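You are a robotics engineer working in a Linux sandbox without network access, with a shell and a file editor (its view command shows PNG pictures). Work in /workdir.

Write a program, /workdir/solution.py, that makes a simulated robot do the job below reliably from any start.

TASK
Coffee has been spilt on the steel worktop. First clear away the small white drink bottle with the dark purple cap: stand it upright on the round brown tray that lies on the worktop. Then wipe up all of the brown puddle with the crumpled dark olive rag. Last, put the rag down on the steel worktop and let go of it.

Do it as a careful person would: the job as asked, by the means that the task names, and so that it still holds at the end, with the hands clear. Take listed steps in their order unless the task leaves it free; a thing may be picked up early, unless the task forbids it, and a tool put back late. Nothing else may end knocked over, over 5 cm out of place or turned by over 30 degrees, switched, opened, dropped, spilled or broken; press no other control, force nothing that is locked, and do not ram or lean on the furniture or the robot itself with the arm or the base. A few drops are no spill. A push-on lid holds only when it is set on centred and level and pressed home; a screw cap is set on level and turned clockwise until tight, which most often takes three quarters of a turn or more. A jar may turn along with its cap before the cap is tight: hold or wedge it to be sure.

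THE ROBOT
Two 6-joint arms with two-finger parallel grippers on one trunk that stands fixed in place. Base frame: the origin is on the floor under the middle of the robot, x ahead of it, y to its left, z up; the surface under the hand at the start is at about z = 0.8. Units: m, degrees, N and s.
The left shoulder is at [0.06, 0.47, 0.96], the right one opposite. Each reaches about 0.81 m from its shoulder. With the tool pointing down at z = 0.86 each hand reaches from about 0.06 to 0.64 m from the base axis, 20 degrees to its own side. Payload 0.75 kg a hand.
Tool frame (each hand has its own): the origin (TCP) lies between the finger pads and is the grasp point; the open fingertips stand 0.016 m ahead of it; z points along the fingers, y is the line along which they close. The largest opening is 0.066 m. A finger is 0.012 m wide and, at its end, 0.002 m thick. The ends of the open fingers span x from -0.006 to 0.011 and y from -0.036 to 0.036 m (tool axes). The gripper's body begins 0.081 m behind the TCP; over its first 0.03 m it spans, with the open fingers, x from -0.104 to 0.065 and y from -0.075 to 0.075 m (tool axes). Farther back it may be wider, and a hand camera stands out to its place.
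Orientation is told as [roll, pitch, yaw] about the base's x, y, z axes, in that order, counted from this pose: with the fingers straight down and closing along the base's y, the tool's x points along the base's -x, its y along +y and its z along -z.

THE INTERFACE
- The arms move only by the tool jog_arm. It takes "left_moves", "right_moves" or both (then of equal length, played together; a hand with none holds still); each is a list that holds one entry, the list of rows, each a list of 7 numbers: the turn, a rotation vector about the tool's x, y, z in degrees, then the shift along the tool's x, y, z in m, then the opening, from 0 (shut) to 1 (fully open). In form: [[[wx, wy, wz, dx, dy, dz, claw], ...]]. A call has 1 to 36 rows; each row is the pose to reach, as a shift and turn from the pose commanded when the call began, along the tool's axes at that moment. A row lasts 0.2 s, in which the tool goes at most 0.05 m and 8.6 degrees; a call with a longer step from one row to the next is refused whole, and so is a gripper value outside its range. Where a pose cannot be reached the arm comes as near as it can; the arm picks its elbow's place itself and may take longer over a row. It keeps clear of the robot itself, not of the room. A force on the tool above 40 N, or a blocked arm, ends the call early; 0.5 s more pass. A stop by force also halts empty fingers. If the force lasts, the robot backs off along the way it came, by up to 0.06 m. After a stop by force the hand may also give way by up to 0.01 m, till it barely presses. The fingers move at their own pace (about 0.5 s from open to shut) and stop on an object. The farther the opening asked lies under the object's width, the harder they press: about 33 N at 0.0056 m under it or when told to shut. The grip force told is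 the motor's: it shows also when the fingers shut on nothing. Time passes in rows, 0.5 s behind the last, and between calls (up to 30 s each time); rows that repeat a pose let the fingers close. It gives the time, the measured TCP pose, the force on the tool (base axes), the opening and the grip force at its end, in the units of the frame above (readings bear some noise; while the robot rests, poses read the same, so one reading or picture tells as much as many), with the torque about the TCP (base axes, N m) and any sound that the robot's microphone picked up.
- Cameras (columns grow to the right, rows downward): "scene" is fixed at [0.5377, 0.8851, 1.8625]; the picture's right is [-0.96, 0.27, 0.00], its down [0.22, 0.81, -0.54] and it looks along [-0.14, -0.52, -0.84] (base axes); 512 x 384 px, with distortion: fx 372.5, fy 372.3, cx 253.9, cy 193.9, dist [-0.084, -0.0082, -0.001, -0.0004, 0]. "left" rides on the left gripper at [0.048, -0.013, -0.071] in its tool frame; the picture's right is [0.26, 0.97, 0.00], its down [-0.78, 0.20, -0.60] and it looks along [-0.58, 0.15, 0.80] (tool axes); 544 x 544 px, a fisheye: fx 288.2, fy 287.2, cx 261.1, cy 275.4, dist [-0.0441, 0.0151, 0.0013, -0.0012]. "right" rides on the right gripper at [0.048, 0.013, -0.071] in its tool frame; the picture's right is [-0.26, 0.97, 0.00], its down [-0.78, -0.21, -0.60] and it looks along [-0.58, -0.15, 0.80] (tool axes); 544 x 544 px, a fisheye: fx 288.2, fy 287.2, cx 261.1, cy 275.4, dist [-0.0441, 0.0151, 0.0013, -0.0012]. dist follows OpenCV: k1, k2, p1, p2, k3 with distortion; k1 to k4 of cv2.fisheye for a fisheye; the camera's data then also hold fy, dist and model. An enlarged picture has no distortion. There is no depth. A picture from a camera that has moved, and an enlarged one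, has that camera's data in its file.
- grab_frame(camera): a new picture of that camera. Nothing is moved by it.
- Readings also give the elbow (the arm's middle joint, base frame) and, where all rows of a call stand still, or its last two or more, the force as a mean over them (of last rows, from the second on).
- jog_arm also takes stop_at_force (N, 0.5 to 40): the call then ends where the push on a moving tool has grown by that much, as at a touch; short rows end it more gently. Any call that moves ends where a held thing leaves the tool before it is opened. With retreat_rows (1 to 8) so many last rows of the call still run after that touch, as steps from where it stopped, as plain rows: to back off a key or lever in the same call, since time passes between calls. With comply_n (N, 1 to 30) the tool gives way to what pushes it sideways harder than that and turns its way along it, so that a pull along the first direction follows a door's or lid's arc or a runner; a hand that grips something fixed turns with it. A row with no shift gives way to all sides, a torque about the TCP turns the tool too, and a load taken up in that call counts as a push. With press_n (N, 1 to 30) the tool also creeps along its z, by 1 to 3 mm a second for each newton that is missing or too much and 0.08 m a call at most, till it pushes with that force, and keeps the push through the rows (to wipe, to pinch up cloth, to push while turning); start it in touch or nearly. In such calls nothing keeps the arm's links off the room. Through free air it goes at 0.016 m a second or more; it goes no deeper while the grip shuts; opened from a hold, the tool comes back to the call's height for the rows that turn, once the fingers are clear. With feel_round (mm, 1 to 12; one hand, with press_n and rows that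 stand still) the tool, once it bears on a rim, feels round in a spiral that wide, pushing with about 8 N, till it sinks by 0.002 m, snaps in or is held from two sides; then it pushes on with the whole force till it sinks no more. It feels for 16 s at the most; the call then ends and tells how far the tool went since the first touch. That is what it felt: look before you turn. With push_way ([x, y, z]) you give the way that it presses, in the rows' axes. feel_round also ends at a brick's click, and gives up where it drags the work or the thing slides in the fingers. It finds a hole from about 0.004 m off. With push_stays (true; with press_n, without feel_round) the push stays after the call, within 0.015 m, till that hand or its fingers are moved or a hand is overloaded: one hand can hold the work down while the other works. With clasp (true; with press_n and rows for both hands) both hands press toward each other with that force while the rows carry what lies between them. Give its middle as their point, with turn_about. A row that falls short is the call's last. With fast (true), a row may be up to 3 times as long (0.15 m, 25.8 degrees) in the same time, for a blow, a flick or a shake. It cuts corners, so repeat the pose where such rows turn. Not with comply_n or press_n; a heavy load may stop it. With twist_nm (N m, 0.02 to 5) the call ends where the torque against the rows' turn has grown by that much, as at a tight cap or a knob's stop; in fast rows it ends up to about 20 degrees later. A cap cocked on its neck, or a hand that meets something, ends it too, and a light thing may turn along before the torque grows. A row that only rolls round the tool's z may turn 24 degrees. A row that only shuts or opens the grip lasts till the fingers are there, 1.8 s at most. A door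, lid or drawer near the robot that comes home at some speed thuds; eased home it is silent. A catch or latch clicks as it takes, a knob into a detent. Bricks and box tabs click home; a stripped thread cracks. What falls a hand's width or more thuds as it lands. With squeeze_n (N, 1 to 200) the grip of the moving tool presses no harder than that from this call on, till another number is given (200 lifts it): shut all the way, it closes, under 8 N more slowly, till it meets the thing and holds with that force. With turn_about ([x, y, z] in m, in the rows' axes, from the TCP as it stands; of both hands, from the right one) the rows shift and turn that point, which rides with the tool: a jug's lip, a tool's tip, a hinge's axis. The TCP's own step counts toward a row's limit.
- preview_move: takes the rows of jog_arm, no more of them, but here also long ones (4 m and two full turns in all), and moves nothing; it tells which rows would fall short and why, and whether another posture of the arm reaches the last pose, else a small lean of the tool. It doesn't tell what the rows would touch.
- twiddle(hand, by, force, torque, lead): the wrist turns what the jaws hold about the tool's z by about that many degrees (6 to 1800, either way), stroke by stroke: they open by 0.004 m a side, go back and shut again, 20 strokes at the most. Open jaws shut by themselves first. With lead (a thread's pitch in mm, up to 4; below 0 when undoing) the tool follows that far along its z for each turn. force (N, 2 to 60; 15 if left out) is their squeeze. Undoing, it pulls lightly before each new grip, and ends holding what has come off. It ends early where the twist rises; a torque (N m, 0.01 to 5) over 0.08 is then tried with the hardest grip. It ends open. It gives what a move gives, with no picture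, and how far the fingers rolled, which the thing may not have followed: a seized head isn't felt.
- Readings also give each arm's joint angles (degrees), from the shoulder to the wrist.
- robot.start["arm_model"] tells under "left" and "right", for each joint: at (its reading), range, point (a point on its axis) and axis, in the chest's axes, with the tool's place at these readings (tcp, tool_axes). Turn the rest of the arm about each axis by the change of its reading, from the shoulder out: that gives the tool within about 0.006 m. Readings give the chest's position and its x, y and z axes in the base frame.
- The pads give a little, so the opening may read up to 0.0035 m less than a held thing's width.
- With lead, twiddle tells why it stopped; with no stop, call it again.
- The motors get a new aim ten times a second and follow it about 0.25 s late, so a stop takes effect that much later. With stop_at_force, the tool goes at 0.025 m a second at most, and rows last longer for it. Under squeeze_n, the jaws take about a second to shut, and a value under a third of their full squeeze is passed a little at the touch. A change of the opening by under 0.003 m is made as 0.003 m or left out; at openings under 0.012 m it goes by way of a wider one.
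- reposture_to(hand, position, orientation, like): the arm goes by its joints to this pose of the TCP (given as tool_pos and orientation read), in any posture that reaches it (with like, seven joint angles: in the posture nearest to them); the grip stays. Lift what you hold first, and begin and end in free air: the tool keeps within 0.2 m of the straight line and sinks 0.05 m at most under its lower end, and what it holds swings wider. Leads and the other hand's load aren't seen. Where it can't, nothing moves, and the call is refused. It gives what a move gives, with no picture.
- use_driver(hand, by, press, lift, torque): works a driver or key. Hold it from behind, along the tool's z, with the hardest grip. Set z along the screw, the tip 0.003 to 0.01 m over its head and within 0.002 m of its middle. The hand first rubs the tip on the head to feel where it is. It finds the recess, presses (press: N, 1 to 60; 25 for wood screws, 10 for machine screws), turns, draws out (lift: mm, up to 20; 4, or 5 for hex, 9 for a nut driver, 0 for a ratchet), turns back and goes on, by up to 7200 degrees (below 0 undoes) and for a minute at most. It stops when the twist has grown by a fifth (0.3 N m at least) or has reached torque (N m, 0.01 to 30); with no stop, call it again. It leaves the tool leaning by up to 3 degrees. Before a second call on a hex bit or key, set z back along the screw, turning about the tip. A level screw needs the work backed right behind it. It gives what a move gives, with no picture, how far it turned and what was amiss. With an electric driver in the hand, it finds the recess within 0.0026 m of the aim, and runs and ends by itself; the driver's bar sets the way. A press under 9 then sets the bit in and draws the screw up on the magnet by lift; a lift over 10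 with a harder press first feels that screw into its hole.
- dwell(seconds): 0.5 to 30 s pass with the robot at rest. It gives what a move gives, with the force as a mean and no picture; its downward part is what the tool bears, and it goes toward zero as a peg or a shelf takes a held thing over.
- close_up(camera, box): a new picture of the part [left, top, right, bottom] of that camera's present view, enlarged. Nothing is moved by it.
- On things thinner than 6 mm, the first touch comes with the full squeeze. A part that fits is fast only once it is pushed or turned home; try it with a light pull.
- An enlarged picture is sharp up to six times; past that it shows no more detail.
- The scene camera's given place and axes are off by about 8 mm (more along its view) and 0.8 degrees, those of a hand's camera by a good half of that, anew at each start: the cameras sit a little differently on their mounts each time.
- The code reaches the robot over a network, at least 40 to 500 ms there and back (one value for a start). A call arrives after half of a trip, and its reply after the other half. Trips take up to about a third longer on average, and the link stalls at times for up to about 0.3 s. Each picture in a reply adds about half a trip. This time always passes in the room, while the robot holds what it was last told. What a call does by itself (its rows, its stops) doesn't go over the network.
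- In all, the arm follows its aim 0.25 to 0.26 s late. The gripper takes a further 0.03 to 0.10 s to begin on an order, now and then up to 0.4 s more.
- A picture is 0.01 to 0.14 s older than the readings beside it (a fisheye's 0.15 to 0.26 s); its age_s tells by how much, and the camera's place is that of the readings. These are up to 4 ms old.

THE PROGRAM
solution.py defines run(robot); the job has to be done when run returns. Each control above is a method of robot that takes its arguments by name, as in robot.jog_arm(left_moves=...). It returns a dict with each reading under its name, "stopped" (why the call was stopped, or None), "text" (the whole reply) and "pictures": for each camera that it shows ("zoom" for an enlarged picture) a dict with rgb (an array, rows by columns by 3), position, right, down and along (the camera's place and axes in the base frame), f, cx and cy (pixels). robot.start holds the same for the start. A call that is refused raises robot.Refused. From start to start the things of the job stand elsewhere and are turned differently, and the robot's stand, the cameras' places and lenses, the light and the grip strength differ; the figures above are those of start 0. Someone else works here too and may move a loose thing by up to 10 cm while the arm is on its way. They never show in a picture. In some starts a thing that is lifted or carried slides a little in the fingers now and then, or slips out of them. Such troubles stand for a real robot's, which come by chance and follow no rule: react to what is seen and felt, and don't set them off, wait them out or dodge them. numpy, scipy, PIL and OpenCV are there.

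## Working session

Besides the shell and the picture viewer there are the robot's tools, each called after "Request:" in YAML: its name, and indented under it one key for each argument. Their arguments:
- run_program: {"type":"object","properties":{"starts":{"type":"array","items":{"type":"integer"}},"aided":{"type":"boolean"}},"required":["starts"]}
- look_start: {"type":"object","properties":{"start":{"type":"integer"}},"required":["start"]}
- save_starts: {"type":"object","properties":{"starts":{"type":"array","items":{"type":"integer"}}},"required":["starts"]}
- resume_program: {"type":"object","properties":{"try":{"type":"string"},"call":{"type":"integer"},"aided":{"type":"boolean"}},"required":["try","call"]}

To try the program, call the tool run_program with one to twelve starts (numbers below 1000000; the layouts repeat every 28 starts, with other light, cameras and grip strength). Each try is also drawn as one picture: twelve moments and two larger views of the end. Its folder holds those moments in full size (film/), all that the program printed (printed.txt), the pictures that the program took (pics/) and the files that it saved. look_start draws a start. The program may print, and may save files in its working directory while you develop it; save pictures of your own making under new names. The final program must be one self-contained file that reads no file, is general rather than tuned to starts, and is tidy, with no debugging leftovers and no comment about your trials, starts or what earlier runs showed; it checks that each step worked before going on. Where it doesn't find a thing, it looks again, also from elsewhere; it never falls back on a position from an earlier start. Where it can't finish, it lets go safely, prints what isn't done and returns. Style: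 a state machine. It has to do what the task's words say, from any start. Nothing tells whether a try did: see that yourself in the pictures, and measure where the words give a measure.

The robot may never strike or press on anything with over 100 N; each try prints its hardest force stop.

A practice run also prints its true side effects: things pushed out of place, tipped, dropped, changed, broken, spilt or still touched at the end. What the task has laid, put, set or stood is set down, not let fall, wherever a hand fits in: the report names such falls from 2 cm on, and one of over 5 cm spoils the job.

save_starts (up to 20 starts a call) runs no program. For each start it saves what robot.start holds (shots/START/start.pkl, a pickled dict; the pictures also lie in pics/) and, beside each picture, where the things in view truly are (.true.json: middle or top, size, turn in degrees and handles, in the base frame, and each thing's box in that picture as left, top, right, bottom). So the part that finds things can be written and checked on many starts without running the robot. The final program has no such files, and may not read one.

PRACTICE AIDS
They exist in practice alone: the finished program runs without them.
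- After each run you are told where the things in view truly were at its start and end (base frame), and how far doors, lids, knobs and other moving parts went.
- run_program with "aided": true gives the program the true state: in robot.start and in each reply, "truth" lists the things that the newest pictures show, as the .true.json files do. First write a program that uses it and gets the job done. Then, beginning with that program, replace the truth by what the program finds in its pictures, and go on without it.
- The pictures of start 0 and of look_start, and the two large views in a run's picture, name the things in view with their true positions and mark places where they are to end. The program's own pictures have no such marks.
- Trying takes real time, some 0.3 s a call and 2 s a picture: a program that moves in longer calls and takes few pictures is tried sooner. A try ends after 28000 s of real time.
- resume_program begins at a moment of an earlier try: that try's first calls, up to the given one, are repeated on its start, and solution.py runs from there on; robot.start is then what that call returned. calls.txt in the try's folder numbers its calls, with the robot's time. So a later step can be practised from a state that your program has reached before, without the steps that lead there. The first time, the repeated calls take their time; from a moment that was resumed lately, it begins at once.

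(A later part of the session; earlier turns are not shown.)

Request:
run_program:
  starts: [78,79,80,81,82,83,84,85]
  aided: true

```text
start 78: the program ran to its end; ended at 125 s after 70 calls; force stops 0; side effects: rag was laid on the spill, not wiped over it; picture: runs/024_start78/film.png
truly, at the start (base frame, m): yoghurt drink bottle middle [0.464, -0.062, 0.893], turned 77.0 degrees; serving tray middle [0.53, 0.18, 0.812], turned -90.0 degrees; wiping rag middle [0.578, -0.125, 0.814], its own corners [[0.513, -0.073, 0.802], [0.602, -0.043, 0.802], [0.583, -0.035, 0.804], [0.509, -0.235, 0.811]], 31% lying open; steel worktop top [0.55, 0.2, 0.8], turned -90.0 degrees; bottle cap middle [0.464, -0.062, 0.98], turned 77.0 degrees; tumbler middle [0.5, -0.92, 0.846], turned -90.0 degrees; bottle cap middle [0.698, -0.668, 1.034], turned -145.0 degrees; bar scale middle [0.556, -0.472, 0.815], turned -82.0 degrees; scale power key middle [0.49, -0.412, 0.823], slid to -0.0 (shut 0.0, open 0.002); lemon juice bottle middle [0.698, -0.668, 0.919], turned -145.0 degrees; blood orange syrup bottle middle [0.678, -0.49, 0.957], turned 20.0 degrees; bottle cap middle [0.678, -0.49, 1.106], turned 20.0 degrees
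truly, at the end (base frame, m): yoghurt drink bottle middle [0.51, 0.142, 0.898], turned 93.0 degrees; serving tray middle [0.53, 0.18, 0.812], turned -90.0 degrees; wiping rag middle [0.475, -0.103, 0.814], its own corners [[0.399, -0.064, 0.802], [0.484, -0.02, 0.802], [0.46, -0.019, 0.802], [0.407, -0.145, 0.802]], 30% lying open; steel worktop top [0.55, 0.2, 0.8], turned -90.0 degrees; scale power key middle [0.49, -0.412, 0.823], slid to -0.0 (shut 0.0, open 0.002); scale tare key middle [0.509, -0.547, 0.823], slid to -0.0 (shut 0.0, open 0.002); coffee cup middle [0.361, 0.713, 0.834], turned -178.0 degrees; bar scale middle [0.556, -0.472, 0.815], turned -82.0 degrees; bottle cap middle [0.678, -0.49, 1.106], turned 20.0 degrees; coffee cup middle [0.558, 0.578, 0.834], turned -117.0 degrees; saucer middle [0.57, 0.439, 0.81], turned -90.0 degrees; bottle cap middle [0.51, 0.142, 0.985], turned 93.0 degrees; blood orange syrup bottle middle [0.678, -0.49, 0.957], turned 20.0 degrees
truly, parts that move: scale power key slides from 0 (shut) to 2 (open) mm: -0 at the start, -0 to -0 on the way, -0 at the end; scale tare key slides from 0 (shut) to 2 (open) mm: -0 at the start, -0 to -0 on the way, -0 at the end
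rag shift [-0.098  0.017  0.   ]
Stopped: no puddle in sight. Not done: wipe up the puddle, put the rag down.
find_bott@0 choose_ca@6 hover_by_@6 grasp_cap@8 carry_bot@14 set_bottl@22 check_bot@28 find_spil@32 pinch_rag@33 find_spil@54 t 124.5

start 79: the program ran to its end; ended at 178 s after 95 calls; force stops 0; side effects: rag was laid on the spill, not wiped over it; picture: runs/024_start79/film.png
truly, at the start (base frame, m): yoghurt drink bottle middle [0.395, -0.094, 0.893], turned 92.0 degrees; serving tray middle [0.48, 0.13, 0.812], turned -90.0 degrees; wiping rag middle [0.528, -0.175, 0.814], its own corners [[0.463, -0.123, 0.802], [0.552, -0.093, 0.802], [0.533, -0.085, 0.804], [0.459, -0.285, 0.811]], 31% lying open; steel worktop top [0.5, 0.15, 0.8], turned -90.0 degrees; bottle cap middle [0.395, -0.094, 0.98], turned 93.0 degrees; scale power key middle [0.44, -0.462, 0.823], slid to -0.0 (shut 0.0, open 0.002); saucer middle [0.52, 0.389, 0.81], turned -90.0 degrees; mint sprig middle [0.673, -0.283, 0.837], turned -90.0 degrees; ribbed glass middle [0.673, -0.283, 0.836], turned -90.0 degrees; bottle cap middle [0.686, -0.353, 0.949], turned -110.0 degrees; bar spoon middle [0.736, -0.225, 0.959], turned 132.0 degrees; steel muddler middle [0.719, -0.254, 0.883], turned -90.0 degrees
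truly, at the end (base frame, m): yoghurt drink bottle middle [0.477, 0.132, 0.898], turned 109.0 degrees; serving tray middle [0.48, 0.13, 0.812], turned -90.0 degrees; wiping rag middle [0.441, -0.113, 0.814], its own corners [[0.364, -0.071, 0.807], [0.442, -0.031, 0.802], [0.425, -0.034, 0.807], [0.357, -0.159, 0.802]], 30% lying open; steel worktop top [0.5, 0.15, 0.8], turned -90.0 degrees; scale power key middle [0.44, -0.462, 0.823], slid to -0.0 (shut 0.0, open 0.002); coffee cup middle [0.311, 0.663, 0.834], turned -178.0 degrees; scale tare key middle [0.459, -0.597, 0.823], slid to -0.0 (shut 0.0, open 0.002); bottle cap middle [0.628, -0.54, 1.106], turned 20.0 degrees; coffee cup middle [0.508, 0.528, 0.834], turned -117.0 degrees; bar scale middle [0.506, -0.522, 0.815], turned -82.0 degrees; bottle cap middle [0.664, -0.446, 1.034], turned -98.0 degrees; saucer middle [0.52, 0.389, 0.81], turned -90.0 degrees; blood orange syrup bottle middle [0.628, -0.54, 0.957], turned 20.0 degrees; bottle cap middle [0.477, 0.132, 0.985], turned 109.0 degrees; coffee cup middle [0.495, 0.698, 0.834], turned -156.0 degrees; coconut milk bottle middle [0.664, -0.446, 0.919], turned -98.0 degrees
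truly, parts that move: scale power key slides from 0 (shut) to 2 (open) mm: -0 at the start, -0 to -0 on the way, -0 at the end; scale tare key slides from 0 (shut) to 2 (open) mm: -0 at the start, -0 to -0 on the way, -0 at the end
STOP 21 carry_bottle stopped in row 6 (left hand): the held thing left the tool; the commanded pose is now the 
rag shift [-0.082  0.057  0.   ]
Stopped: no puddle in sight. Not done: wipe up the puddle, put the rag down.
find_bott@0 choose_ca@6 hover_by_@6 grasp_cap@8 carry_bot@15 recover_b@21 find_bott@24 choose_ca@27 hover_by_@27 grasp_cap@29 carry_bot@41 set_bottl@47 check_bot@53 find_spil@57 pinch_rag@58 find_spil@79 t 178.2

start 80: the program ran to its end; ended at 144 s after 70 calls; force stops 0; side effects: rag was laid on the spill, not wiped over it; picture: runs/024_start80/film.png
truly, at the start (base frame, m): yoghurt drink bottle middle [0.416, -0.056, 0.893], turned 82.0 degrees; serving tray middle [0.567, 0.174, 0.812], turned 90.0 degrees; wiping rag middle [0.528, -0.125, 0.814], its own corners [[0.463, -0.073, 0.802], [0.552, -0.043, 0.802], [0.533, -0.036, 0.804], [0.459, -0.235, 0.811]], 31% lying open; steel worktop top [0.5, 0.2, 0.8], turned -90.0 degrees; bottle cap middle [0.416, -0.056, 0.98], turned 82.0 degrees; saucer middle [0.521, 0.439, 0.81], turned -90.0 degrees
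truly, at the end (base frame, m): yoghurt drink bottle middle [0.551, 0.189, 0.898], turned 109.0 degrees; serving tray middle [0.567, 0.174, 0.812], turned 90.0 degrees; wiping rag middle [0.427, -0.124, 0.815], its own corners [[0.37, -0.092, 0.802], [0.444, -0.038, 0.802], [0.421, -0.036, 0.802], [0.354, -0.183, 0.802]], 28% lying open; steel worktop top [0.5, 0.2, 0.8], turned -90.0 degrees; scale power key middle [0.44, -0.413, 0.823], slid to -0.0 (shut 0.0, open 0.002); scale tare key middle [0.459, -0.547, 0.823], slid to -0.0 (shut 0.0, open 0.002); bottle cap middle [0.628, -0.49, 1.106], turned 20.0 degrees; bar scale middle [0.506, -0.472, 0.815], turned -82.0 degrees; coffee cup middle [0.311, 0.713, 0.834], turned -178.0 degrees; coffee cup middle [0.508, 0.578, 0.834], turned -117.0 degrees; saucer middle [0.521, 0.439, 0.81], turned -90.0 degrees; blood orange syrup bottle middle [0.628, -0.49, 0.957], turned 20.0 degrees; bottle cap middle [0.664, -0.396, 1.034], turned -98.0 degrees; bottle cap middle [0.551, 0.189, 0.985], turned 109.0 degrees; bottle cap middle [0.648, -0.668, 1.034], turned -145.0 degrees; coconut milk bottle middle [0.664, -0.396, 0.919], turned -98.0 degrees
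truly, parts that move: scale power key slides from 0 (shut) to 2 (open) mm: -0 at the start, -0 to -0 on the way, -0 at the end; scale tare key slides from 0 (shut) to 2 (open) mm: -0 at the start, -0 to -0 on the way, -0 at the end
rag shift [-0.1  0.   0. ]
Stopped: no puddle in sight. Not done: wipe up the puddle, put the rag down.
find_bott@0 choose_ca@5 hover_by_@5 grasp_cap@7 carry_bot@13 set_bottl@22 check_bot@28 find_spil@32 pinch_rag@33 find_spil@54 t 143.6

start 81: the program ran to its end; ended at 120 s after 68 calls; force stops 0; side effects: rag was laid on the spill, not wiped over it; picture: runs/024_start81/film.png
truly, at the start (base frame, m): yoghurt drink bottle middle [0.435, -0.048, 0.893], turned 89.0 degrees; serving tray middle [0.53, 0.18, 0.812], turned -90.0 degrees; wiping rag middle [0.578, -0.125, 0.814], its own corners [[0.513, -0.073, 0.802], [0.602, -0.043, 0.802], [0.583, -0.035, 0.804], [0.509, -0.235, 0.811]], 31% lying open; steel worktop top [0.55, 0.2, 0.8], turned -90.0 degrees; bottle cap middle [0.435, -0.048, 0.98], turned 89.0 degrees; scale power key middle [0.49, -0.412, 0.823], slid to -0.0 (shut 0.0, open 0.002); bottle cap middle [0.736, -0.303, 0.949], turned -110.0 degrees; bar scale middle [0.556, -0.472, 0.815], turned -82.0 degrees; mint sprig middle [0.723, -0.233, 0.837], turned -90.0 degrees; bottle cap middle [0.714, -0.396, 1.034], turned -98.0 degrees; ribbed glass middle [0.723, -0.233, 0.836], turned -90.0 degrees; squeeze bottle middle [0.736, -0.303, 0.869], turned -110.0 degrees; coconut milk bottle middle [0.714, -0.396, 0.919], turned -98.0 degrees; steel muddler middle [0.769, -0.204, 0.883], turned -90.0 degrees; bar spoon middle [0.786, -0.175, 0.959], turned 132.0 degrees; scale tare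 key middle [0.509, -0.547, 0.823], slid to -0.0 (shut 0.0, open 0.002)
truly, at the end (base frame, m): yoghurt drink bottle middle [0.492, 0.203, 0.898], turned 110.0 degrees; serving tray middle [0.53, 0.18, 0.812], turned -90.0 degrees; wiping rag middle [0.472, -0.123, 0.813], its own corners [[0.409, -0.101, 0.802], [0.478, -0.034, 0.802], [0.458, -0.036, 0.806], [0.406, -0.179, 0.802]], 29% lying open; steel worktop top [0.55, 0.2, 0.8], turned -90.0 degrees; scale power key middle [0.49, -0.412, 0.823], slid to -0.0 (shut 0.0, open 0.002); bottle cap middle [0.492, 0.203, 0.985], turned 110.0 degrees; scale tare key middle [0.509, -0.547, 0.823], slid to -0.0 (shut 0.0, open 0.002); coffee cup middle [0.361, 0.713, 0.834], turned -178.0 degrees; bar scale middle [0.556, -0.472, 0.815], turned -82.0 degrees; bottle cap middle [0.678, -0.49, 1.106], turned 20.0 degrees; coffee cup middle [0.558, 0.578, 0.834], turned -117.0 degrees; saucer middle [0.57, 0.439, 0.81], turned -90.0 degrees; blood orange syrup bottle middle [0.678, -0.49, 0.957], turned 20.0 degrees; bottle cap middle [0.714, -0.396, 1.034], turned -98.0 degrees
truly, parts that move: scale power key slides from 0 (shut) to 2 (open) mm: -0 at the start, -0 to -0 on the way, -0 at the end; scale tare key slides from 0 (shut) to 2 (open) mm: -0 at the start, -0 to -0 on the way, -0 at the end
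rag shift [-0.1  0.   0. ]
Stopped: no puddle in sight. Not done: wipe up the puddle, put the rag down.
find_bott@0 choose_ca@5 hover_by_@5 grasp_cap@7 carry_bot@13 set_bottl@22 check_bot@28 find_spil@32 pinch_rag@33 find_spil@54 t 120.4

start 82: the program ran to its end; ended at 213 s after 105 calls; force stops 0; side effects: none; picture: runs/024_start82/film.png
truly, at the start (base frame, m): yoghurt drink bottle middle [0.398, 0.003, 0.893], turned 91.0 degrees; serving tray middle [0.48, 0.23, 0.812], turned -90.0 degrees; wiping rag middle [0.528, -0.075, 0.814], its own corners [[0.463, -0.023, 0.802], [0.552, 0.007, 0.802], [0.533, 0.014, 0.804], [0.459, -0.185, 0.811]], 31% lying open; steel worktop top [0.5, 0.25, 0.8], turned -90.0 degrees; bottle cap middle [0.398, 0.003, 0.98], turned 91.0 degrees; saucer middle [0.521, 0.489, 0.81], turned -90.0 degrees; scale power key middle [0.44, -0.363, 0.823], slid to -0.0 (shut 0.0, open 0.002); bottle cap middle [0.686, -0.253, 0.949], turned -110.0 degrees; mint sprig middle [0.673, -0.183, 0.837], turned -90.0 degrees; ribbed glass middle [0.673, -0.183, 0.836], turned -90.0 degrees; bar spoon middle [0.736, -0.125, 0.959], turned 132.0 degrees; steel muddler middle [0.719, -0.154, 0.883], turned -90.0 degrees; bottle cap middle [0.664, -0.346, 1.034], turned -98.0 degrees; squeeze bottle middle [0.686, -0.253, 0.869], turned -110.0 degrees; bar scale middle [0.506, -0.422, 0.815], turned -82.0 degrees; coffee cup middle [0.508, 0.628, 0.834], turned -117.0 degrees
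truly, at the end (base frame, m): yoghurt drink bottle middle [0.441, 0.247, 0.898], turned 119.0 degrees; serving tray middle [0.48, 0.23, 0.812], turned -90.0 degrees; wiping rag middle [0.531, -0.158, 0.814], its own corners [[0.494, -0.132, 0.802], [0.519, -0.072, 0.802], [0.517, -0.077, 0.806], [0.469, -0.211, 0.802]], 26% lying open; steel worktop top [0.5, 0.25, 0.8], turned -90.0 degrees; bottle cap middle [0.441, 0.247, 0.985], turned 119.0 degrees; scale tare key middle [0.459, -0.497, 0.823], slid to -0.0 (shut 0.0, open 0.002); scale power key middle [0.44, -0.363, 0.823], slid to -0.0 (shut 0.0, open 0.002); bottle cap middle [0.628, -0.44, 1.106], turned 20.0 degrees; bar scale middle [0.506, -0.422, 0.815], turned -82.0 degrees; saucer middle [0.521, 0.489, 0.81], turned -90.0 degrees; blood orange syrup bottle middle [0.628, -0.44, 0.957], turned 20.0 degrees; coffee cup middle [0.508, 0.628, 0.834], turned -117.0 degrees; coffee cup middle [0.311, 0.763, 0.834], turned -178.0 degrees; bottle cap middle [0.648, -0.618, 1.034], turned -145.0 degrees; bottle cap middle [0.664, -0.346, 1.034], turned -98.0 degrees; bottle cap middle [0.72, -0.462, 1.081], turned -140.0 degrees
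truly, parts that move: scale power key slides from 0 (shut) to 2 (open) mm: -0 at the start, -0 to -0 on the way, -0 at the end; scale tare key slides from 0 (shut) to 2 (open) mm: -0 at the start, -0 to -0 on the way, -0 at the end
rag shift [-0.082 -0.057  0.   ]
Done: the bottle stands on the tray, the puddle is wiped up, the rag is put down.
find_bott@0 choose_ca@6 hover_by_@6 grasp_cap@8 carry_bot@15 set_bottl@24 check_bot@30 find_spil@34 pinch_rag@35 find_spil@56 locate_ra@60 pinch_rag@66 wipe@78 put_rag_d@89 check_wor@97 t 213.0

start 83: the program ran to its end; ended at 141 s after 67 calls; force stops 0; side effects: rag was laid on the spill, not wiped over it; picture: runs/024_start83/film.png
truly, at the start (base frame, m): yoghurt drink bottle middle [0.413, -0.038, 0.893], turned 96.0 degrees; serving tray middle [0.474, 0.216, 0.812], turned 87.0 degrees; wiping rag middle [0.528, -0.075, 0.814], its own corners [[0.463, -0.023, 0.802], [0.552, 0.007, 0.802], [0.533, 0.014, 0.804], [0.459, -0.185, 0.811]], 31% lying open; steel worktop top [0.5, 0.25, 0.8], turned -90.0 degrees; bottle cap middle [0.413, -0.038, 0.98], turned 96.0 degrees; saucer middle [0.521, 0.489, 0.81], turned -90.0 degrees
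truly, at the end (base frame, m): yoghurt drink bottle middle [0.469, 0.163, 0.898], turned 111.0 degrees; serving tray middle [0.474, 0.216, 0.812], turned 87.0 degrees; wiping rag middle [0.426, -0.073, 0.814], its own corners [[0.361, -0.05, 0.802], [0.431, 0.013, 0.802], [0.412, 0.013, 0.802], [0.352, -0.121, 0.802]], 28% lying open; steel worktop top [0.5, 0.25, 0.8], turned -90.0 degrees; scale tare key middle [0.459, -0.497, 0.823], slid to -0.0 (shut 0.0, open 0.002); scale power key middle [0.44, -0.363, 0.823], slid to -0.0 (shut 0.0, open 0.002); bottle cap middle [0.628, -0.44, 1.106], turned 20.0 degrees; bar scale middle [0.506, -0.422, 0.815], turned -82.0 degrees; saucer middle [0.521, 0.489, 0.81], turned -90.0 degrees; bottle cap middle [0.469, 0.163, 0.985], turned 111.0 degrees; coffee cup middle [0.508, 0.628, 0.834], turned -117.0 degrees; blood orange syrup bottle middle [0.628, -0.44, 0.957], turned 20.0 degrees; coffee cup middle [0.311, 0.763, 0.834], turned -178.0 degrees; bottle cap middle [0.648, -0.618, 1.034], turned -145.0 degrees; bottle cap middle [0.664, -0.346, 1.034], turned -98.0 degrees; bottle cap middle [0.72, -0.462, 1.081], turned -140.0 degrees
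truly, parts that move: scale power key slides from 0 (shut) to 2 (open) mm: -0 at the start, -0 to -0 on the way, -0 at the end; scale tare key slides from 0 (shut) to 2 (open) mm: -0 at the start, -0 to -0 on the way, -0 at the end
rag shift [-0.1  0.   0. ]
Stopped: no puddle in sight. Not done: wipe up the puddle, put the rag down.
find_bott@0 choose_ca@5 hover_by_@5 grasp_cap@7 carry_bot@13 set_bottl@21 check_bot@27 find_spil@31 pinch_rag@32 find_spil@53 t 141.1

start 84: the program ran to its end; ended at 139 s after 85 calls; force stops 0; side effects: rag was laid on the spill, not wiped over it; picture: runs/024_start84/film.png
truly, at the start (base frame, m): yoghurt drink bottle middle [0.405, -0.054, 0.893], turned -156.0 degrees; serving tray middle [0.48, 0.18, 0.812], turned -90.0 degrees; wiping rag middle [0.528, -0.125, 0.814], its own corners [[0.463, -0.073, 0.802], [0.552, -0.043, 0.802], [0.533, -0.035, 0.804], [0.459, -0.235, 0.811]], 31% lying open; steel worktop top [0.5, 0.2, 0.8], turned -90.0 degrees; bottle cap middle [0.405, -0.054, 0.98], turned -155.0 degrees; scale power key middle [0.44, -0.412, 0.823], slid to -0.0 (shut 0.0, open 0.002); saucer middle [0.52, 0.439, 0.81], turned -90.0 degrees; bottle cap middle [0.686, -0.303, 0.949], turned -110.0 degrees; mint sprig middle [0.673, -0.233, 0.837], turned -90.0 degrees; ribbed glass middle [0.673, -0.233, 0.836], turned -90.0 degrees; bar spoon middle [0.736, -0.175, 0.959], turned 132.0 degrees; bottle cap middle [0.664, -0.396, 1.034], turned -98.0 degrees; steel muddler middle [0.719, -0.204, 0.883], turned -90.0 degrees; squeeze bottle middle [0.686, -0.303, 0.869], turned -110.0 degrees; bar scale middle [0.506, -0.472, 0.815], turned -82.0 degrees; coconut milk bottle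 middle [0.664, -0.396, 0.919], turned -98.0 degrees
truly, at the end (base frame, m): yoghurt drink bottle middle [0.461, 0.169, 0.898], turned -134.0 degrees; serving tray middle [0.48, 0.18, 0.812], turned -90.0 degrees; wiping rag middle [0.425, -0.109, 0.813], its own corners [[0.359, -0.085, 0.802], [0.428, -0.023, 0.802], [0.412, -0.023, 0.805], [0.351, -0.154, 0.802]], 28% lying open; steel worktop top [0.5, 0.2, 0.8], turned -90.0 degrees; scale power key middle [0.44, -0.412, 0.823], slid to -0.0 (shut 0.0, open 0.002); scale tare key middle [0.459, -0.547, 0.823], slid to -0.0 (shut 0.0, open 0.002); bottle cap middle [0.628, -0.49, 1.106], turned 20.0 degrees; bar scale middle [0.506, -0.472, 0.815], turned -82.0 degrees; coffee cup middle [0.311, 0.713, 0.834], turned -178.0 degrees; bottle cap middle [0.461, 0.169, 0.985], turned -134.0 degrees; coffee cup middle [0.508, 0.578, 0.834], turned -117.0 degrees; saucer middle [0.52, 0.439, 0.81], turned -90.0 degrees; blood orange syrup bottle middle [0.628, -0.49, 0.957], turned 20.0 degrees; bottle cap middle [0.664, -0.396, 1.034], turned -98.0 degrees; bottle cap middle [0.648, -0.668, 1.034], turned -145.0 degrees; coconut milk bottle middle [0.664, -0.396, 0.919], turned -98.0 degrees
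truly, parts that move: scale power key slides from 0 (shut) to 2 (open) mm: -0 at the start, -0 to -0 on the way, -0 at the end; scale tare key slides from 0 (shut) to 2 (open) mm: -0 at the start, -0 to -0 on the way, -0 at the end
STOP 17 carry_bottle stopped in row 3 (left hand): the held thing left the tool; the commanded pose is now the 
rag shift [-0.098  0.017  0.   ]
Stopped: no puddle in sight. Not done: wipe up the puddle, put the rag down.
find_bott@0 choose_ca@6 hover_by_@6 grasp_cap@8 carry_bot@14 recover_b@17 find_bott@20 choose_ca@23 hover_by_@23 grasp_cap@25 carry_bot@31 set_bottl@39 check_bot@45 find_spil@49 pinch_rag@50 find_spil@71 t 138.6

start 85: the program ran to its end; ended at 212 s after 99 calls; force stops 0; side effects: none; picture: runs/024_start85/film.png
truly, at the start (base frame, m): yoghurt drink bottle middle [0.442, -0.053, 0.893], turned 101.0 degrees; serving tray middle [0.53, 0.18, 0.812], turned -90.0 degrees; wiping rag middle [0.578, -0.125, 0.814], its own corners [[0.513, -0.073, 0.802], [0.602, -0.043, 0.802], [0.583, -0.035, 0.804], [0.509, -0.235, 0.811]], 31% lying open; steel worktop top [0.55, 0.2, 0.8], turned -90.0 degrees; bottle cap middle [0.442, -0.053, 0.98], turned 101.0 degrees; scale power key middle [0.49, -0.412, 0.823], slid to -0.0 (shut 0.0, open 0.002); mint sprig middle [0.723, -0.233, 0.837], turned -90.0 degrees; bottle cap middle [0.736, -0.303, 0.949], turned -110.0 degrees; ribbed glass middle [0.723, -0.233, 0.836], turned -90.0 degrees
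truly, at the end (base frame, m): yoghurt drink bottle middle [0.537, 0.192, 0.898], turned 126.0 degrees; serving tray middle [0.53, 0.18, 0.812], turned -90.0 degrees; wiping rag middle [0.575, -0.138, 0.812], its own corners [[0.526, -0.123, 0.802], [0.564, -0.048, 0.802], [0.55, -0.052, 0.804], [0.521, -0.193, 0.802]], 28% lying open; steel worktop top [0.55, 0.2, 0.8], turned -90.0 degrees; scale power key middle [0.49, -0.412, 0.823], slid to -0.0 (shut 0.0, open 0.002); scale tare key middle [0.509, -0.547, 0.823], slid to -0.0 (shut 0.0, open 0.002); coffee cup middle [0.361, 0.713, 0.834], turned -178.0 degrees; bar scale middle [0.556, -0.472, 0.815], turned -82.0 degrees; bottle cap middle [0.537, 0.192, 0.985], turned 126.0 degrees; bottle cap middle [0.678, -0.49, 1.106], turned 20.0 degrees; coffee cup middle [0.558, 0.578, 0.834], turned -117.0 degrees; saucer middle [0.57, 0.439, 0.81], turned -90.0 degrees; blood orange syrup bottle middle [0.678, -0.49, 0.957], turned 20.0 degrees
truly, parts that move: scale power key slides from 0 (shut) to 2 (open) mm: -0 at the start, -0 to -0 on the way, -0 at the end; scale tare key slides from 0 (shut) to 2 (open) mm: -0 at the start, -0 to -0 on the way, -0 at the end
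rag shift [0.068 0.018 0.   ]
Done: the bottle stands on the tray, the puddle is wiped up, the rag is put down.
find_bott@0 choose_ca@5 hover_by_@5 grasp_cap@7 carry_bot@13 set_bottl@22 check_bot@28 find_spil@32 pinch_rag@33 find_spil@54 locate_ra@56 pinch_rag@60 wipe@71 put_rag_d@82 check_wor@91 t 212.4
```

```bash
cd /workdir; cat build.sh; wc -l src/*.py; cat src/10_head.py src/20_vision.py
```

```text
#!/bin/bash
cd /workdir
if [ "$1" = final ]; then cat src/*.py > solution.py; else cat src/*.py dev/trace.py "$@" > solution.py; fi
python3 -m py_compile solution.py && wc -l solution.py
   79 src/10_head.py
  325 src/20_vision.py
  129 src/30_hand.py
  372 src/40_job.py
  905 total
"""Stand the drink bottle on the tray, wipe up the coffee with the rag, put the rag down.

The job is a state machine (class Job): every state does one step, checks its result and
names the next state. Lengths are in metres and angles in degrees, in the base frame.
"""
from collections import Counter

import cv2
import numpy as np
from scipy import ndimage
from scipy.optimize import least_squares
from scipy.spatial import cKDTree
from scipy.spatial.transform import Rotation

# The worktop and the things of the job.
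TOP_Z = 0.8
WORK_X, WORK_Y = (0.15, 0.80), (-0.45, 0.50)    # the part of the room that is searched
FARTHEST_X = 0.72                               # nothing farther off can be worked on
CAP_RADIUS, CAP_HEIGHT = 0.0198, 0.021
CAP_ABOVE_FOOT = 0.18                           # middle of the cap over the bottle's foot
BOTTLE_RADIUS = 0.0315
TRAY_RADIUS, TRAY_RIM, TRAY_FLOOR = 0.178, 0.024, 0.005
RAG_HEIGHT, RAG_SPREAD = 0.04, 0.12

# The robot.
SHOULDER = {"left": np.array([0.06, 0.47, 0.96]), "right": np.array([0.06, -0.47, 0.96])}
# The fingers tilt outward as the hand reaches farther. That keeps the elbow bent: a straight
# arm feels little but its own friction. Reaches from the shoulder, and the tilts that go with them:
CAP_REACH, CAP_TILT = (0.62, 0.76), (40, 70)
WORK_REACH, WORK_TILT = (0.53, 0.70), (0, 42)
TIP_CORNER = np.array([0.008, 0.033, 0.016])    # an open finger's inner corner, in the tool frame
TOOL_DOWN = np.diag([-1.0, 1.0, -1.0])
UP = np.array([0.0, 0.0, 1.0])

# How the job is done.
OVER_BOTTLE, OVER_RAG = 1.10, 0.94              # heights of the TCP for travel
LIFT = 0.040                                    # the carried bottle just clears the tray's rim
RAISING_TILT = 70                               # between the fingers and a bottle that they stand up
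ON_TRAY = 0.10                                  # the bottle ends this near the tray's middle
LANE, WIPE_MARGIN = 0.03, 0.025
TOUCH, PINCH_PRESS = 4, 5                       # forces in N
LOOK_SPOTS = [(0.36, -0.15), (0.36, 0.0), (0.36, -0.3), (0.5, -0.25), (0.5, 0.0), (0.54, -0.13)]


def unit(v):
    return v / np.linalg.norm(v, axis=-1, keepdims=True)


def at_height(point, z):
    return np.array([point[0], point[1], z])


def flat_distance(a, b):
    return float(np.hypot(a[0] - b[0], a[1] - b[1]))


def in_work_area(point):
    return WORK_X[0] < point[0] < WORK_X[1] and WORK_Y[0] < point[1] < WORK_Y[1]


def across(axis):
    """Two unit vectors square to the axis and to each other."""
    u = unit(np.cross(axis, np.eye(3)[np.argmin(np.abs(axis))]))
    return u, np.cross(axis, u)


def heading(way):
    return np.degrees(np.arctan2(way[1], way[0]))


def rotation(axis, angle):
    return Rotation.from_rotvec(angle * axis, degrees=True).as_matrix()


def circle(count):
    angles = np.linspace(0, 2 * np.pi, count, endpoint=False)
    return np.stack([np.cos(angles), np.sin(angles)], -1)


# ---------------------------------------------------------------- pictures

class View:
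    """A picture with its camera: maps between pixels and the base frame."""

    # What the open fingers and the gripper hide in the right hand's picture, as directions
    # (pixels from the lens centre over the focal length). The left hand's is its mirror image.
    GRIPPER = np.array([(-1.2, 0.08), (-0.68, 0.06), (-0.33, -0.20), (-0.24, -0.16), (-0.30, 0.80),
                        (0.58, 0.66), (0.36, 0.05), (0.22, -0.34), (0.62, -0.28), (1.2, -0.22),
                        (1.2, 1.2), (-1.2, 1.2)])

    def __init__(self, picture, camera):
        self.camera = camera
        self.rgb = np.ascontiguousarray(picture["rgb"])
        self.position = np.array(picture["position"], float)
        self.axes = np.array([picture["right"], picture["down"], picture["along"]], float).T
        self.focal = np.array([picture["f"], picture.get("fy", picture["f"])])
        self.centre = np.array([picture["cx"], picture["cy"]])
        self.dist = np.array(picture.get("dist", np.zeros(5)), float)
        self.fisheye = picture.get("model") == "fisheye"

    def _fisheye_gain(self, angle):
        return np.polyval([*self.dist[::-1], 1.0], angle ** 2)

    def _distort(self, xy):
        k1, k2, p1, p2, k3 = self.dist
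        x, y = xy[..., 0], xy[..., 1]
        r2 = x * x + y * y
        gain = 1 + r2 * (k1 + r2 * (k2 + r2 * k3))
        return np.stack([x * gain + 2 * p1 * x * y + p2 * (r2 + 2 * x * x),
                         y * gain + p1 * (r2 + 2 * y * y) + 2 * p2 * x * y], -1)

    def project(self, points):
        """Pixels of points; what the lens can't see lands far outside the picture."""
        q = (np.asarray(points, float) - self.position) @ self.axes
        off_axis = np.hypot(q[..., 0], q[..., 1]) + 1e-12
        angle = np.arctan2(off_axis, q[..., 2])
        if self.fisheye:
            xy = q[..., :2] * (angle * self._fisheye_gain(angle) / off_axis)[..., None]
        else:
            xy = self._distort(q[..., :2] / np.maximum(q[..., 2:], 1e-3))
        return np.where((angle < 1.02)[..., None], xy * self.focal + self.centre, -1e4)

    def rays(self, pixels):
        xy = (np.asarray(pixels, float) - self.centre) / self.focal
        if self.fisheye:
            radius = np.linalg.norm(xy, axis=-1, keepdims=True) + 1e-12
            angle = radius
            for _ in range(8):
                angle = radius / self._fisheye_gain(angle)
            q = np.concatenate([xy * np.sin(angle) / radius, np.cos(angle)], -1)
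        else:
            ideal = xy
            for _ in range(10):
                ideal = ideal + xy - self._distort(ideal)
            q = np.concatenate([ideal, np.ones_like(ideal[..., :1])], -1)
        return unit(q @ self.axes.T)

    def on_plane(self, ray, z):
        return self.position + ray * (z - self.position[2]) / min(ray[2], -0.02)

    def colours_at(self, points):
        """The colours where the points lie in the picture; NaN for points outside it."""
        pixels = np.round(self.project(points)).astype(int)
        inside = np.clip(pixels, 0, np.subtract(self.rgb.shape[1::-1], 1))
        return np.where(np.all(inside == pixels, -1)[..., None], self.rgb[inside[..., 1], inside[..., 0]], np.nan)

    def clear_pixels(self):
        """Mask of the pixels that show the room rather than the camera's own hand."""
        mask = np.ones(self.rgb.shape[:2], np.uint8)
        if self.fisheye:
            outline = self.GRIPPER * [1 if self.camera == "right" else -1, 1]
            cv2.fillPoly(mask, [np.int32(outline * self.focal + self.centre)], 0)
        return mask

    def log_colour(self, blur):
        return cv2.GaussianBlur(np.log(self.rgb.astype(np.float32) + 8), (0, 0), blur)


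class TopView:
    """A picture redrawn as seen from above, true to scale in the plane at height z."""

    def __init__(self, view, z, cell, x_range=WORK_X, y_range=WORK_Y):
        self.cell = cell
        x, y = np.meshgrid(np.arange(*x_range, cell), np.arange(*y_range, cell), indexing="ij")
        self.xy = np.stack([x, y], -1)
        pixels = view.project(np.stack([x, y, np.full_like(x, z)], -1)).astype(np.float32)
        self.colour = cv2.remap(view.log_colour(0.8), pixels, None, cv2.INTER_LINEAR)
        clear = cv2.remap(view.clear_pixels(), pixels, None, cv2.INTER_NEAREST)
        self.seen = cv2.erode(clear, np.ones((3, 3), np.uint8)) > 0
        red, green, blue = np.moveaxis(self.colour, -1, 0)
        self.light = (red + green + blue) / 3
        self.redness, self.yellowness = red - green, green - blue

    def distance_to(self, point):
        return np.linalg.norm(self.xy - np.asarray(point)[:2], axis=-1)

    def disc(self, radius):
        size = 2 * int(round(radius / self.cell)) + 1
        return cv2.getStructuringElement(cv2.MORPH_ELLIPSE, (size, size))

    def morph(self, mask, operation, radius):
        return cv2.morphologyEx(mask.astype(np.uint8), operation, self.disc(radius)) > 0

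    def patches(self, mask, least_area):
        labels, count = ndimage.label(mask)
        sizes = np.bincount(labels.ravel()) * self.cell ** 2
        return [ndimage.binary_fill_holes(labels == k)
                for k in range(1, count + 1) if sizes[k] >= least_area]

    def surroundings(self, patch, near, far):
        distance = ndimage.distance_transform_edt(~patch) * self.cell
        return (distance > near) & (distance <= far)

    def excess(self, channel, width):
        """How far the channel rises over its level nearby, for things narrower than the width."""
        size = int(width / self.cell) | 1
        known = np.where(self.seen, channel, np.inf)
        level = ndimage.minimum_filter(ndimage.median_filter(known, 5), size)
        level = ndimage.maximum_filter(np.where(self.seen & np.isfinite(level), level, -np.inf), size)
        return np.where(self.seen & np.isfinite(level), channel - level, 0.0)


# ---------------------------------------------------------------- finding things

def find_lens(view, attitude, stated):
    """The true place of a hand's camera in the tool frame, from where it sees the open fingertips.
    None if they don't stand out from what lies behind them."""
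    cell = 0.0004
    x, y = np.meshgrid(np.arange(-0.02, 0.03, cell), np.arange(-0.06, 0.06, cell), indexing="ij")
    plane = np.stack([x, y, np.full_like(x, TIP_CORNER[2])], -1)
    pixels = view.project(view.position + (plane - stated) @ attitude.T).astype(np.float32)
    light = np.minimum(cv2.remap(view.log_colour(0.8), pixels, None, cv2.INTER_LINEAR).mean(-1), np.log(110))
    up, out = np.meshgrid(np.arange(-35, 13) * cell, np.arange(-12, 36) * cell, indexing="ij")
    beside_finger = (up > -0.37 * out) | (out < np.maximum(0, -0.5 * (up + 0.01)))
    corners = []
    for way in (1, -1):
        half = np.s_[:, ::way]
        outer = np.s_[:, light.shape[1] // 2:]
        match = cv2.matchTemplate(np.float32(light[half][outer]), np.float32(beside_finger), cv2.TM_CCOEFF_NORMED)
        if match.max() < 0.75:
            return None
        row, column = np.unravel_index(np.argmax(match), match.shape)
        corners.append(plane[half][outer][row + 35, column + 12])
    scale = 2 * TIP_CORNER[1] / (corners[0][1] - corners[1][1])
    lens = TIP_CORNER * [1, 0, 1] - scale * (np.mean(corners, 0) - stated)
    return lens if abs(corners[0][0] - corners[1][0]) < 0.003 and np.linalg.norm(lens - stated) < 0.02 else None


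def purple_outlines(view):
    """Outlines of the purple patches in the picture, as rays. Shade and glints dull the colour,
    so each patch is outlined a few times, with more and more of the dull parts."""
    red, green, blue = np.moveaxis(view.log_colour(1.3), -1, 0)
    masks = [(blue + red - 2 * green > magenta) & (blue - green > blueness)
             for magenta, blueness in ((0.15, -0.06), (0.08, -0.14), (0.0, -0.25))]
    outlines = []
    for mask in masks:
        mask = cv2.morphologyEx(mask.astype(np.uint8), cv2.MORPH_CLOSE, np.ones((3, 3), np.uint8))
        for contour in cv2.findContours(mask, cv2.RETR_EXTERNAL, cv2.CHAIN_APPROX_NONE)[0]:
            if cv2.contourArea(contour) < 30:
                continue
            patch = cv2.drawContours(np.zeros_like(mask), [contour], -1, 1, cv2.FILLED)
            size = int(cv2.distanceTransform(patch, cv2.DIST_L2, 3).max() / 2) | 1
            patch = cv2.morphologyEx(patch, cv2.MORPH_OPEN, cv2.getStructuringElement(cv2.MORPH_ELLIPSE, (size, size)))
            pieces = cv2.findContours(patch, cv2.RETR_EXTERNAL, cv2.CHAIN_APPROX_NONE)[0]
            if pieces and masks[0][patch > 0].mean() > 0.1:
                outlines.append(view.rays(max(pieces, key=cv2.contourArea)[:, 0]))
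    return outlines


def fit_cap(view, outline, axis=UP):
    """Middle of the cap whose silhouette fits the outline, and the misfit relative to its radius."""
    sight = unit(outline.mean(0))
    plane = np.array(across(sight))
    ways = circle(24)

    def extent(rays):
        return ((rays @ plane.T) / (rays @ sight)[:, None] @ ways.T).max(0)

    seen = extent(outline)
    rim = CAP_RADIUS * circle(48) @ np.array(across(axis))
    shape = np.vstack([rim + axis * CAP_HEIGHT / 2, rim - axis * CAP_HEIGHT / 2])
    fit = least_squares(lambda c: (extent(shape + c) - seen) / seen.mean(),
                        sight * CAP_RADIUS / seen.mean(), loss="soft_l1", f_scale=0.04)
    return view.position + fit.x, float(np.sqrt(np.mean(fit.fun ** 2)))


def whiteness(view, points):
    """The share of the points that show something much lighter than the cap, and not strongly coloured."""
    colours = view.colours_at(points)
    colours = colours[np.isfinite(colours[:, 0])]
    if len(colours) == 0:
        return 0.0
    return float(np.mean((colours[:, 1] > 30) & (colours.min(1) > 0.2 * colours.max(1))))


def find_cap(view, axis=UP):
    """Middle of the cap of a bottle that stands or lies along the axis, or None. Its distance is
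    a weighted mean of what its apparent size tells and what the height of such a cap tells."""
    best, least = None, 1.0
    for outline in purple_outlines(view):
        cap, misfit = fit_cap(view, outline, axis)
        distance, sight = np.linalg.norm(cap - view.position), unit(cap - view.position)
        too_high = cap[2] - TOP_Z - max(CAP_ABOVE_FOOT * axis[2], BOTTLE_RADIUS)
        size_error, height_error = distance * min(0.03 + distance ** 2, 0.25), 0.015 + 0.04 * distance
        error = np.hypot(size_error * sight[2], height_error)
        cap = cap - sight * too_high * sight[2] * (size_error / error) ** 2
        body = cap - np.linspace(0.035, 0.06, 6)[:, None] * axis
        wrongness = np.hypot(misfit / (0.07 + 5 / len(outline)), too_high / (2.5 * error))
        if in_work_area(cap) and wrongness < least and whiteness(view, body) > 0.6:
            best, least = cap, wrongness
    return best


def find_lying_bottle(view):
    """The cap's rough place and the axis from foot to cap of a bottle that lies on its side, or None.
    The body is a band that is lighter than the cap at its end and than what lies on either side."""
    def light(points):
        return np.log(view.colours_at(points)[..., 1] + 8).mean()

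    best, most = None, 0.0
    for outline in purple_outlines(view):
        sight = unit(outline.mean(0))
        cap = view.on_plane(sight, TOP_Z + BOTTLE_RADIUS)
        radius = np.linalg.norm(outline - sight, axis=1).max() * np.linalg.norm(cap - view.position)
        if not (in_work_area(cap) and 0.85 < radius / CAP_RADIUS < 1.8):
            continue
        cap_light = light(view.position + outline + sight)
        for axis in np.pad(circle(120), ((0, 0), (0, 1))):
            line = cap - np.linspace(0.02, 0.15, 14)[:, None] * axis
            side = BOTTLE_RADIUS * unit(np.cross(axis, line - view.position))
            body = min(light(line[:4]), *(light((line + share * side)[3:]) for share in (-0.75, 0, 0.75)))
            contrasts = body - cap_light, body - light([line + 1.3 * side, line - 1.3 * side])
            if min(contrasts) > 0.2 and np.prod(contrasts) > most:
                best, most = (cap, axis), np.prod(contrasts)
    return best


def find_tray(view):
    """Middle of the tray (a dark disc of known size with lighter steel round it), or None."""
    top = TopView(view, TOP_Z + TRAY_RIM / 2, 0.005, (WORK_X[0] - 0.1, WORK_X[1] + 0.2),
                  (WORK_Y[0] - 0.1, WORK_Y[1] + 0.2))
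    light = np.where(top.seen, top.light, np.nan)
    votes = np.zeros(light.shape)
    ways = circle(72)
    for way in ways:
        inner, outer = (ndimage.shift(light, -np.round(way * radius / top.cell), order=0, cval=np.nan)
                        for radius in (TRAY_RADIUS - 0.012, TRAY_RADIUS + 0.02))
        votes += np.nan_to_num(np.clip((outer - inner) / 0.6, -0.5, 1))
    votes = ndimage.gaussian_filter(votes / len(ways), 1.5)
    peak = np.unravel_index(np.argmax(votes), votes.shape)
    return at_height(top.xy[peak], TOP_Z + TRAY_FLOOR) if votes[peak] > 0.4 else None


class Patch:
    """Something that lies on the worktop, as a top view shows it."""

    def __init__(self, top, mask):
        self.points = top.xy[mask]
        self.area = len(self.points) * top.cell ** 2
        self.middle = at_height(self.points.mean(0), TOP_Z)
        self.depth = ndimage.distance_transform_edt(mask)[mask] * top.cell
        self.core = self.points[self.depth > 0.8 * self.depth.max()].mean(0)
        around = top.surroundings(mask, 0.012, 0.03) & top.seen
        self.redness, self.yellowness, self.light = (
            np.median(channel[mask & top.seen]) - (np.median(channel[around]) if around.any() else np.inf)
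            for channel in (top.redness, top.yellowness, top.light))
        paler = top.yellowness[around] < np.median(top.yellowness[mask & top.seen]) - self.yellowness / 2
        self.enclosed = paler.sum() / max(around.sum(), 1)


def view_round(view, spot, z, radius):
    return TopView(view, z, 0.003, (spot[0] - radius, spot[0] + radius), (spot[1] - radius, spot[1] + radius))


def worktop_patches(view, spot, z, tray):
    """The patches near a spot that are darker and yellower than the steel round them."""
    top = view_round(view, spot, z, 0.32)
    top.seen &= top.distance_to(tray) > TRAY_RADIUS
    mask = (top.excess(top.yellowness, 0.18) > 0.13) & (top.excess(-top.light, 0.18) > 0.25)
    mask = top.morph(top.morph(mask, cv2.MORPH_CLOSE, 0.003), cv2.MORPH_OPEN, 0.004)
    patches = [Patch(top, patch) for patch in top.patches(mask, 5e-4)]
    return [patch for patch in patches if patch.enclosed > 0.85 and patch.middle[0] < FARTHEST_X
            and flat_distance(patch.middle, spot) < 0.2]


def find_puddle(view, spot, tray):
    """The largest coffee-brown patch near the spot, or None."""
    brown = [patch for patch in worktop_patches(view, spot, TOP_Z, tray)
             if patch.light < -0.3 and patch.redness > 0.2 and patch.yellowness > 1.1 * patch.redness]
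    return max(brown, key=lambda patch: patch.area, default=None)


def find_rag(view, spot, tray):
    """The broadest dark olive patch of the rag's size near the spot, or None. Coffee may have browned it."""
    olive = [patch for patch in worktop_patches(view, spot, TOP_Z + RAG_HEIGHT / 2, tray)
             if 0.008 < patch.area < 0.045 and patch.depth.max() > 0.025 and patch.light < -0.45
             and patch.yellowness > 0.18 and patch.redness < 0.55 * patch.yellowness]
    return max(olive, key=lambda patch: patch.depth.max(), default=None)


def rag_lies_at(view, spot):
    """Whether the spot looks like the rag all round, against the lightest steel nearby."""
    top = view_round(view, spot, TOP_Z + RAG_HEIGHT / 2, 0.15)
    under = top.seen & (top.distance_to(spot) < 0.025)
    if not under.any():
        return False
    return np.mean(top.light[under] < np.percentile(top.light[top.seen], 85) - 0.35) > 0.9


def find_stains(view, spill):
    """The places at and near the spill that are still browner than the steel round them."""
    top = view_round(view, spill.middle, TOP_Z, np.ptp(spill.points, axis=0).max() / 2 + 0.09)
    away = cKDTree(spill.points).query(top.xy)[0]
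    top.seen &= away < 0.06
    x, y = np.moveaxis(top.xy - spill.middle[:2], -1, 0)
    terms = np.stack([np.ones_like(x), x, y, x * x, x * y, y * y], -1)
    tint = ndimage.gaussian_filter(top.redness + top.yellowness, 0.8)
    steel = top.seen
    for _ in range(6):
        brown = tint - terms @ np.linalg.lstsq(terms[steel], tint[steel], rcond=None)[0]
        steel = top.seen & (np.abs(brown) < 3 * np.median(np.abs(brown[top.seen])))
    inside = ndimage.binary_erosion(top.seen)
    stains = [top.xy[patch] for patch in top.patches(top.seen & (brown > 0.07), 2e-5) if inside[patch].all()]
    return np.vstack(stains) if stains else None
```

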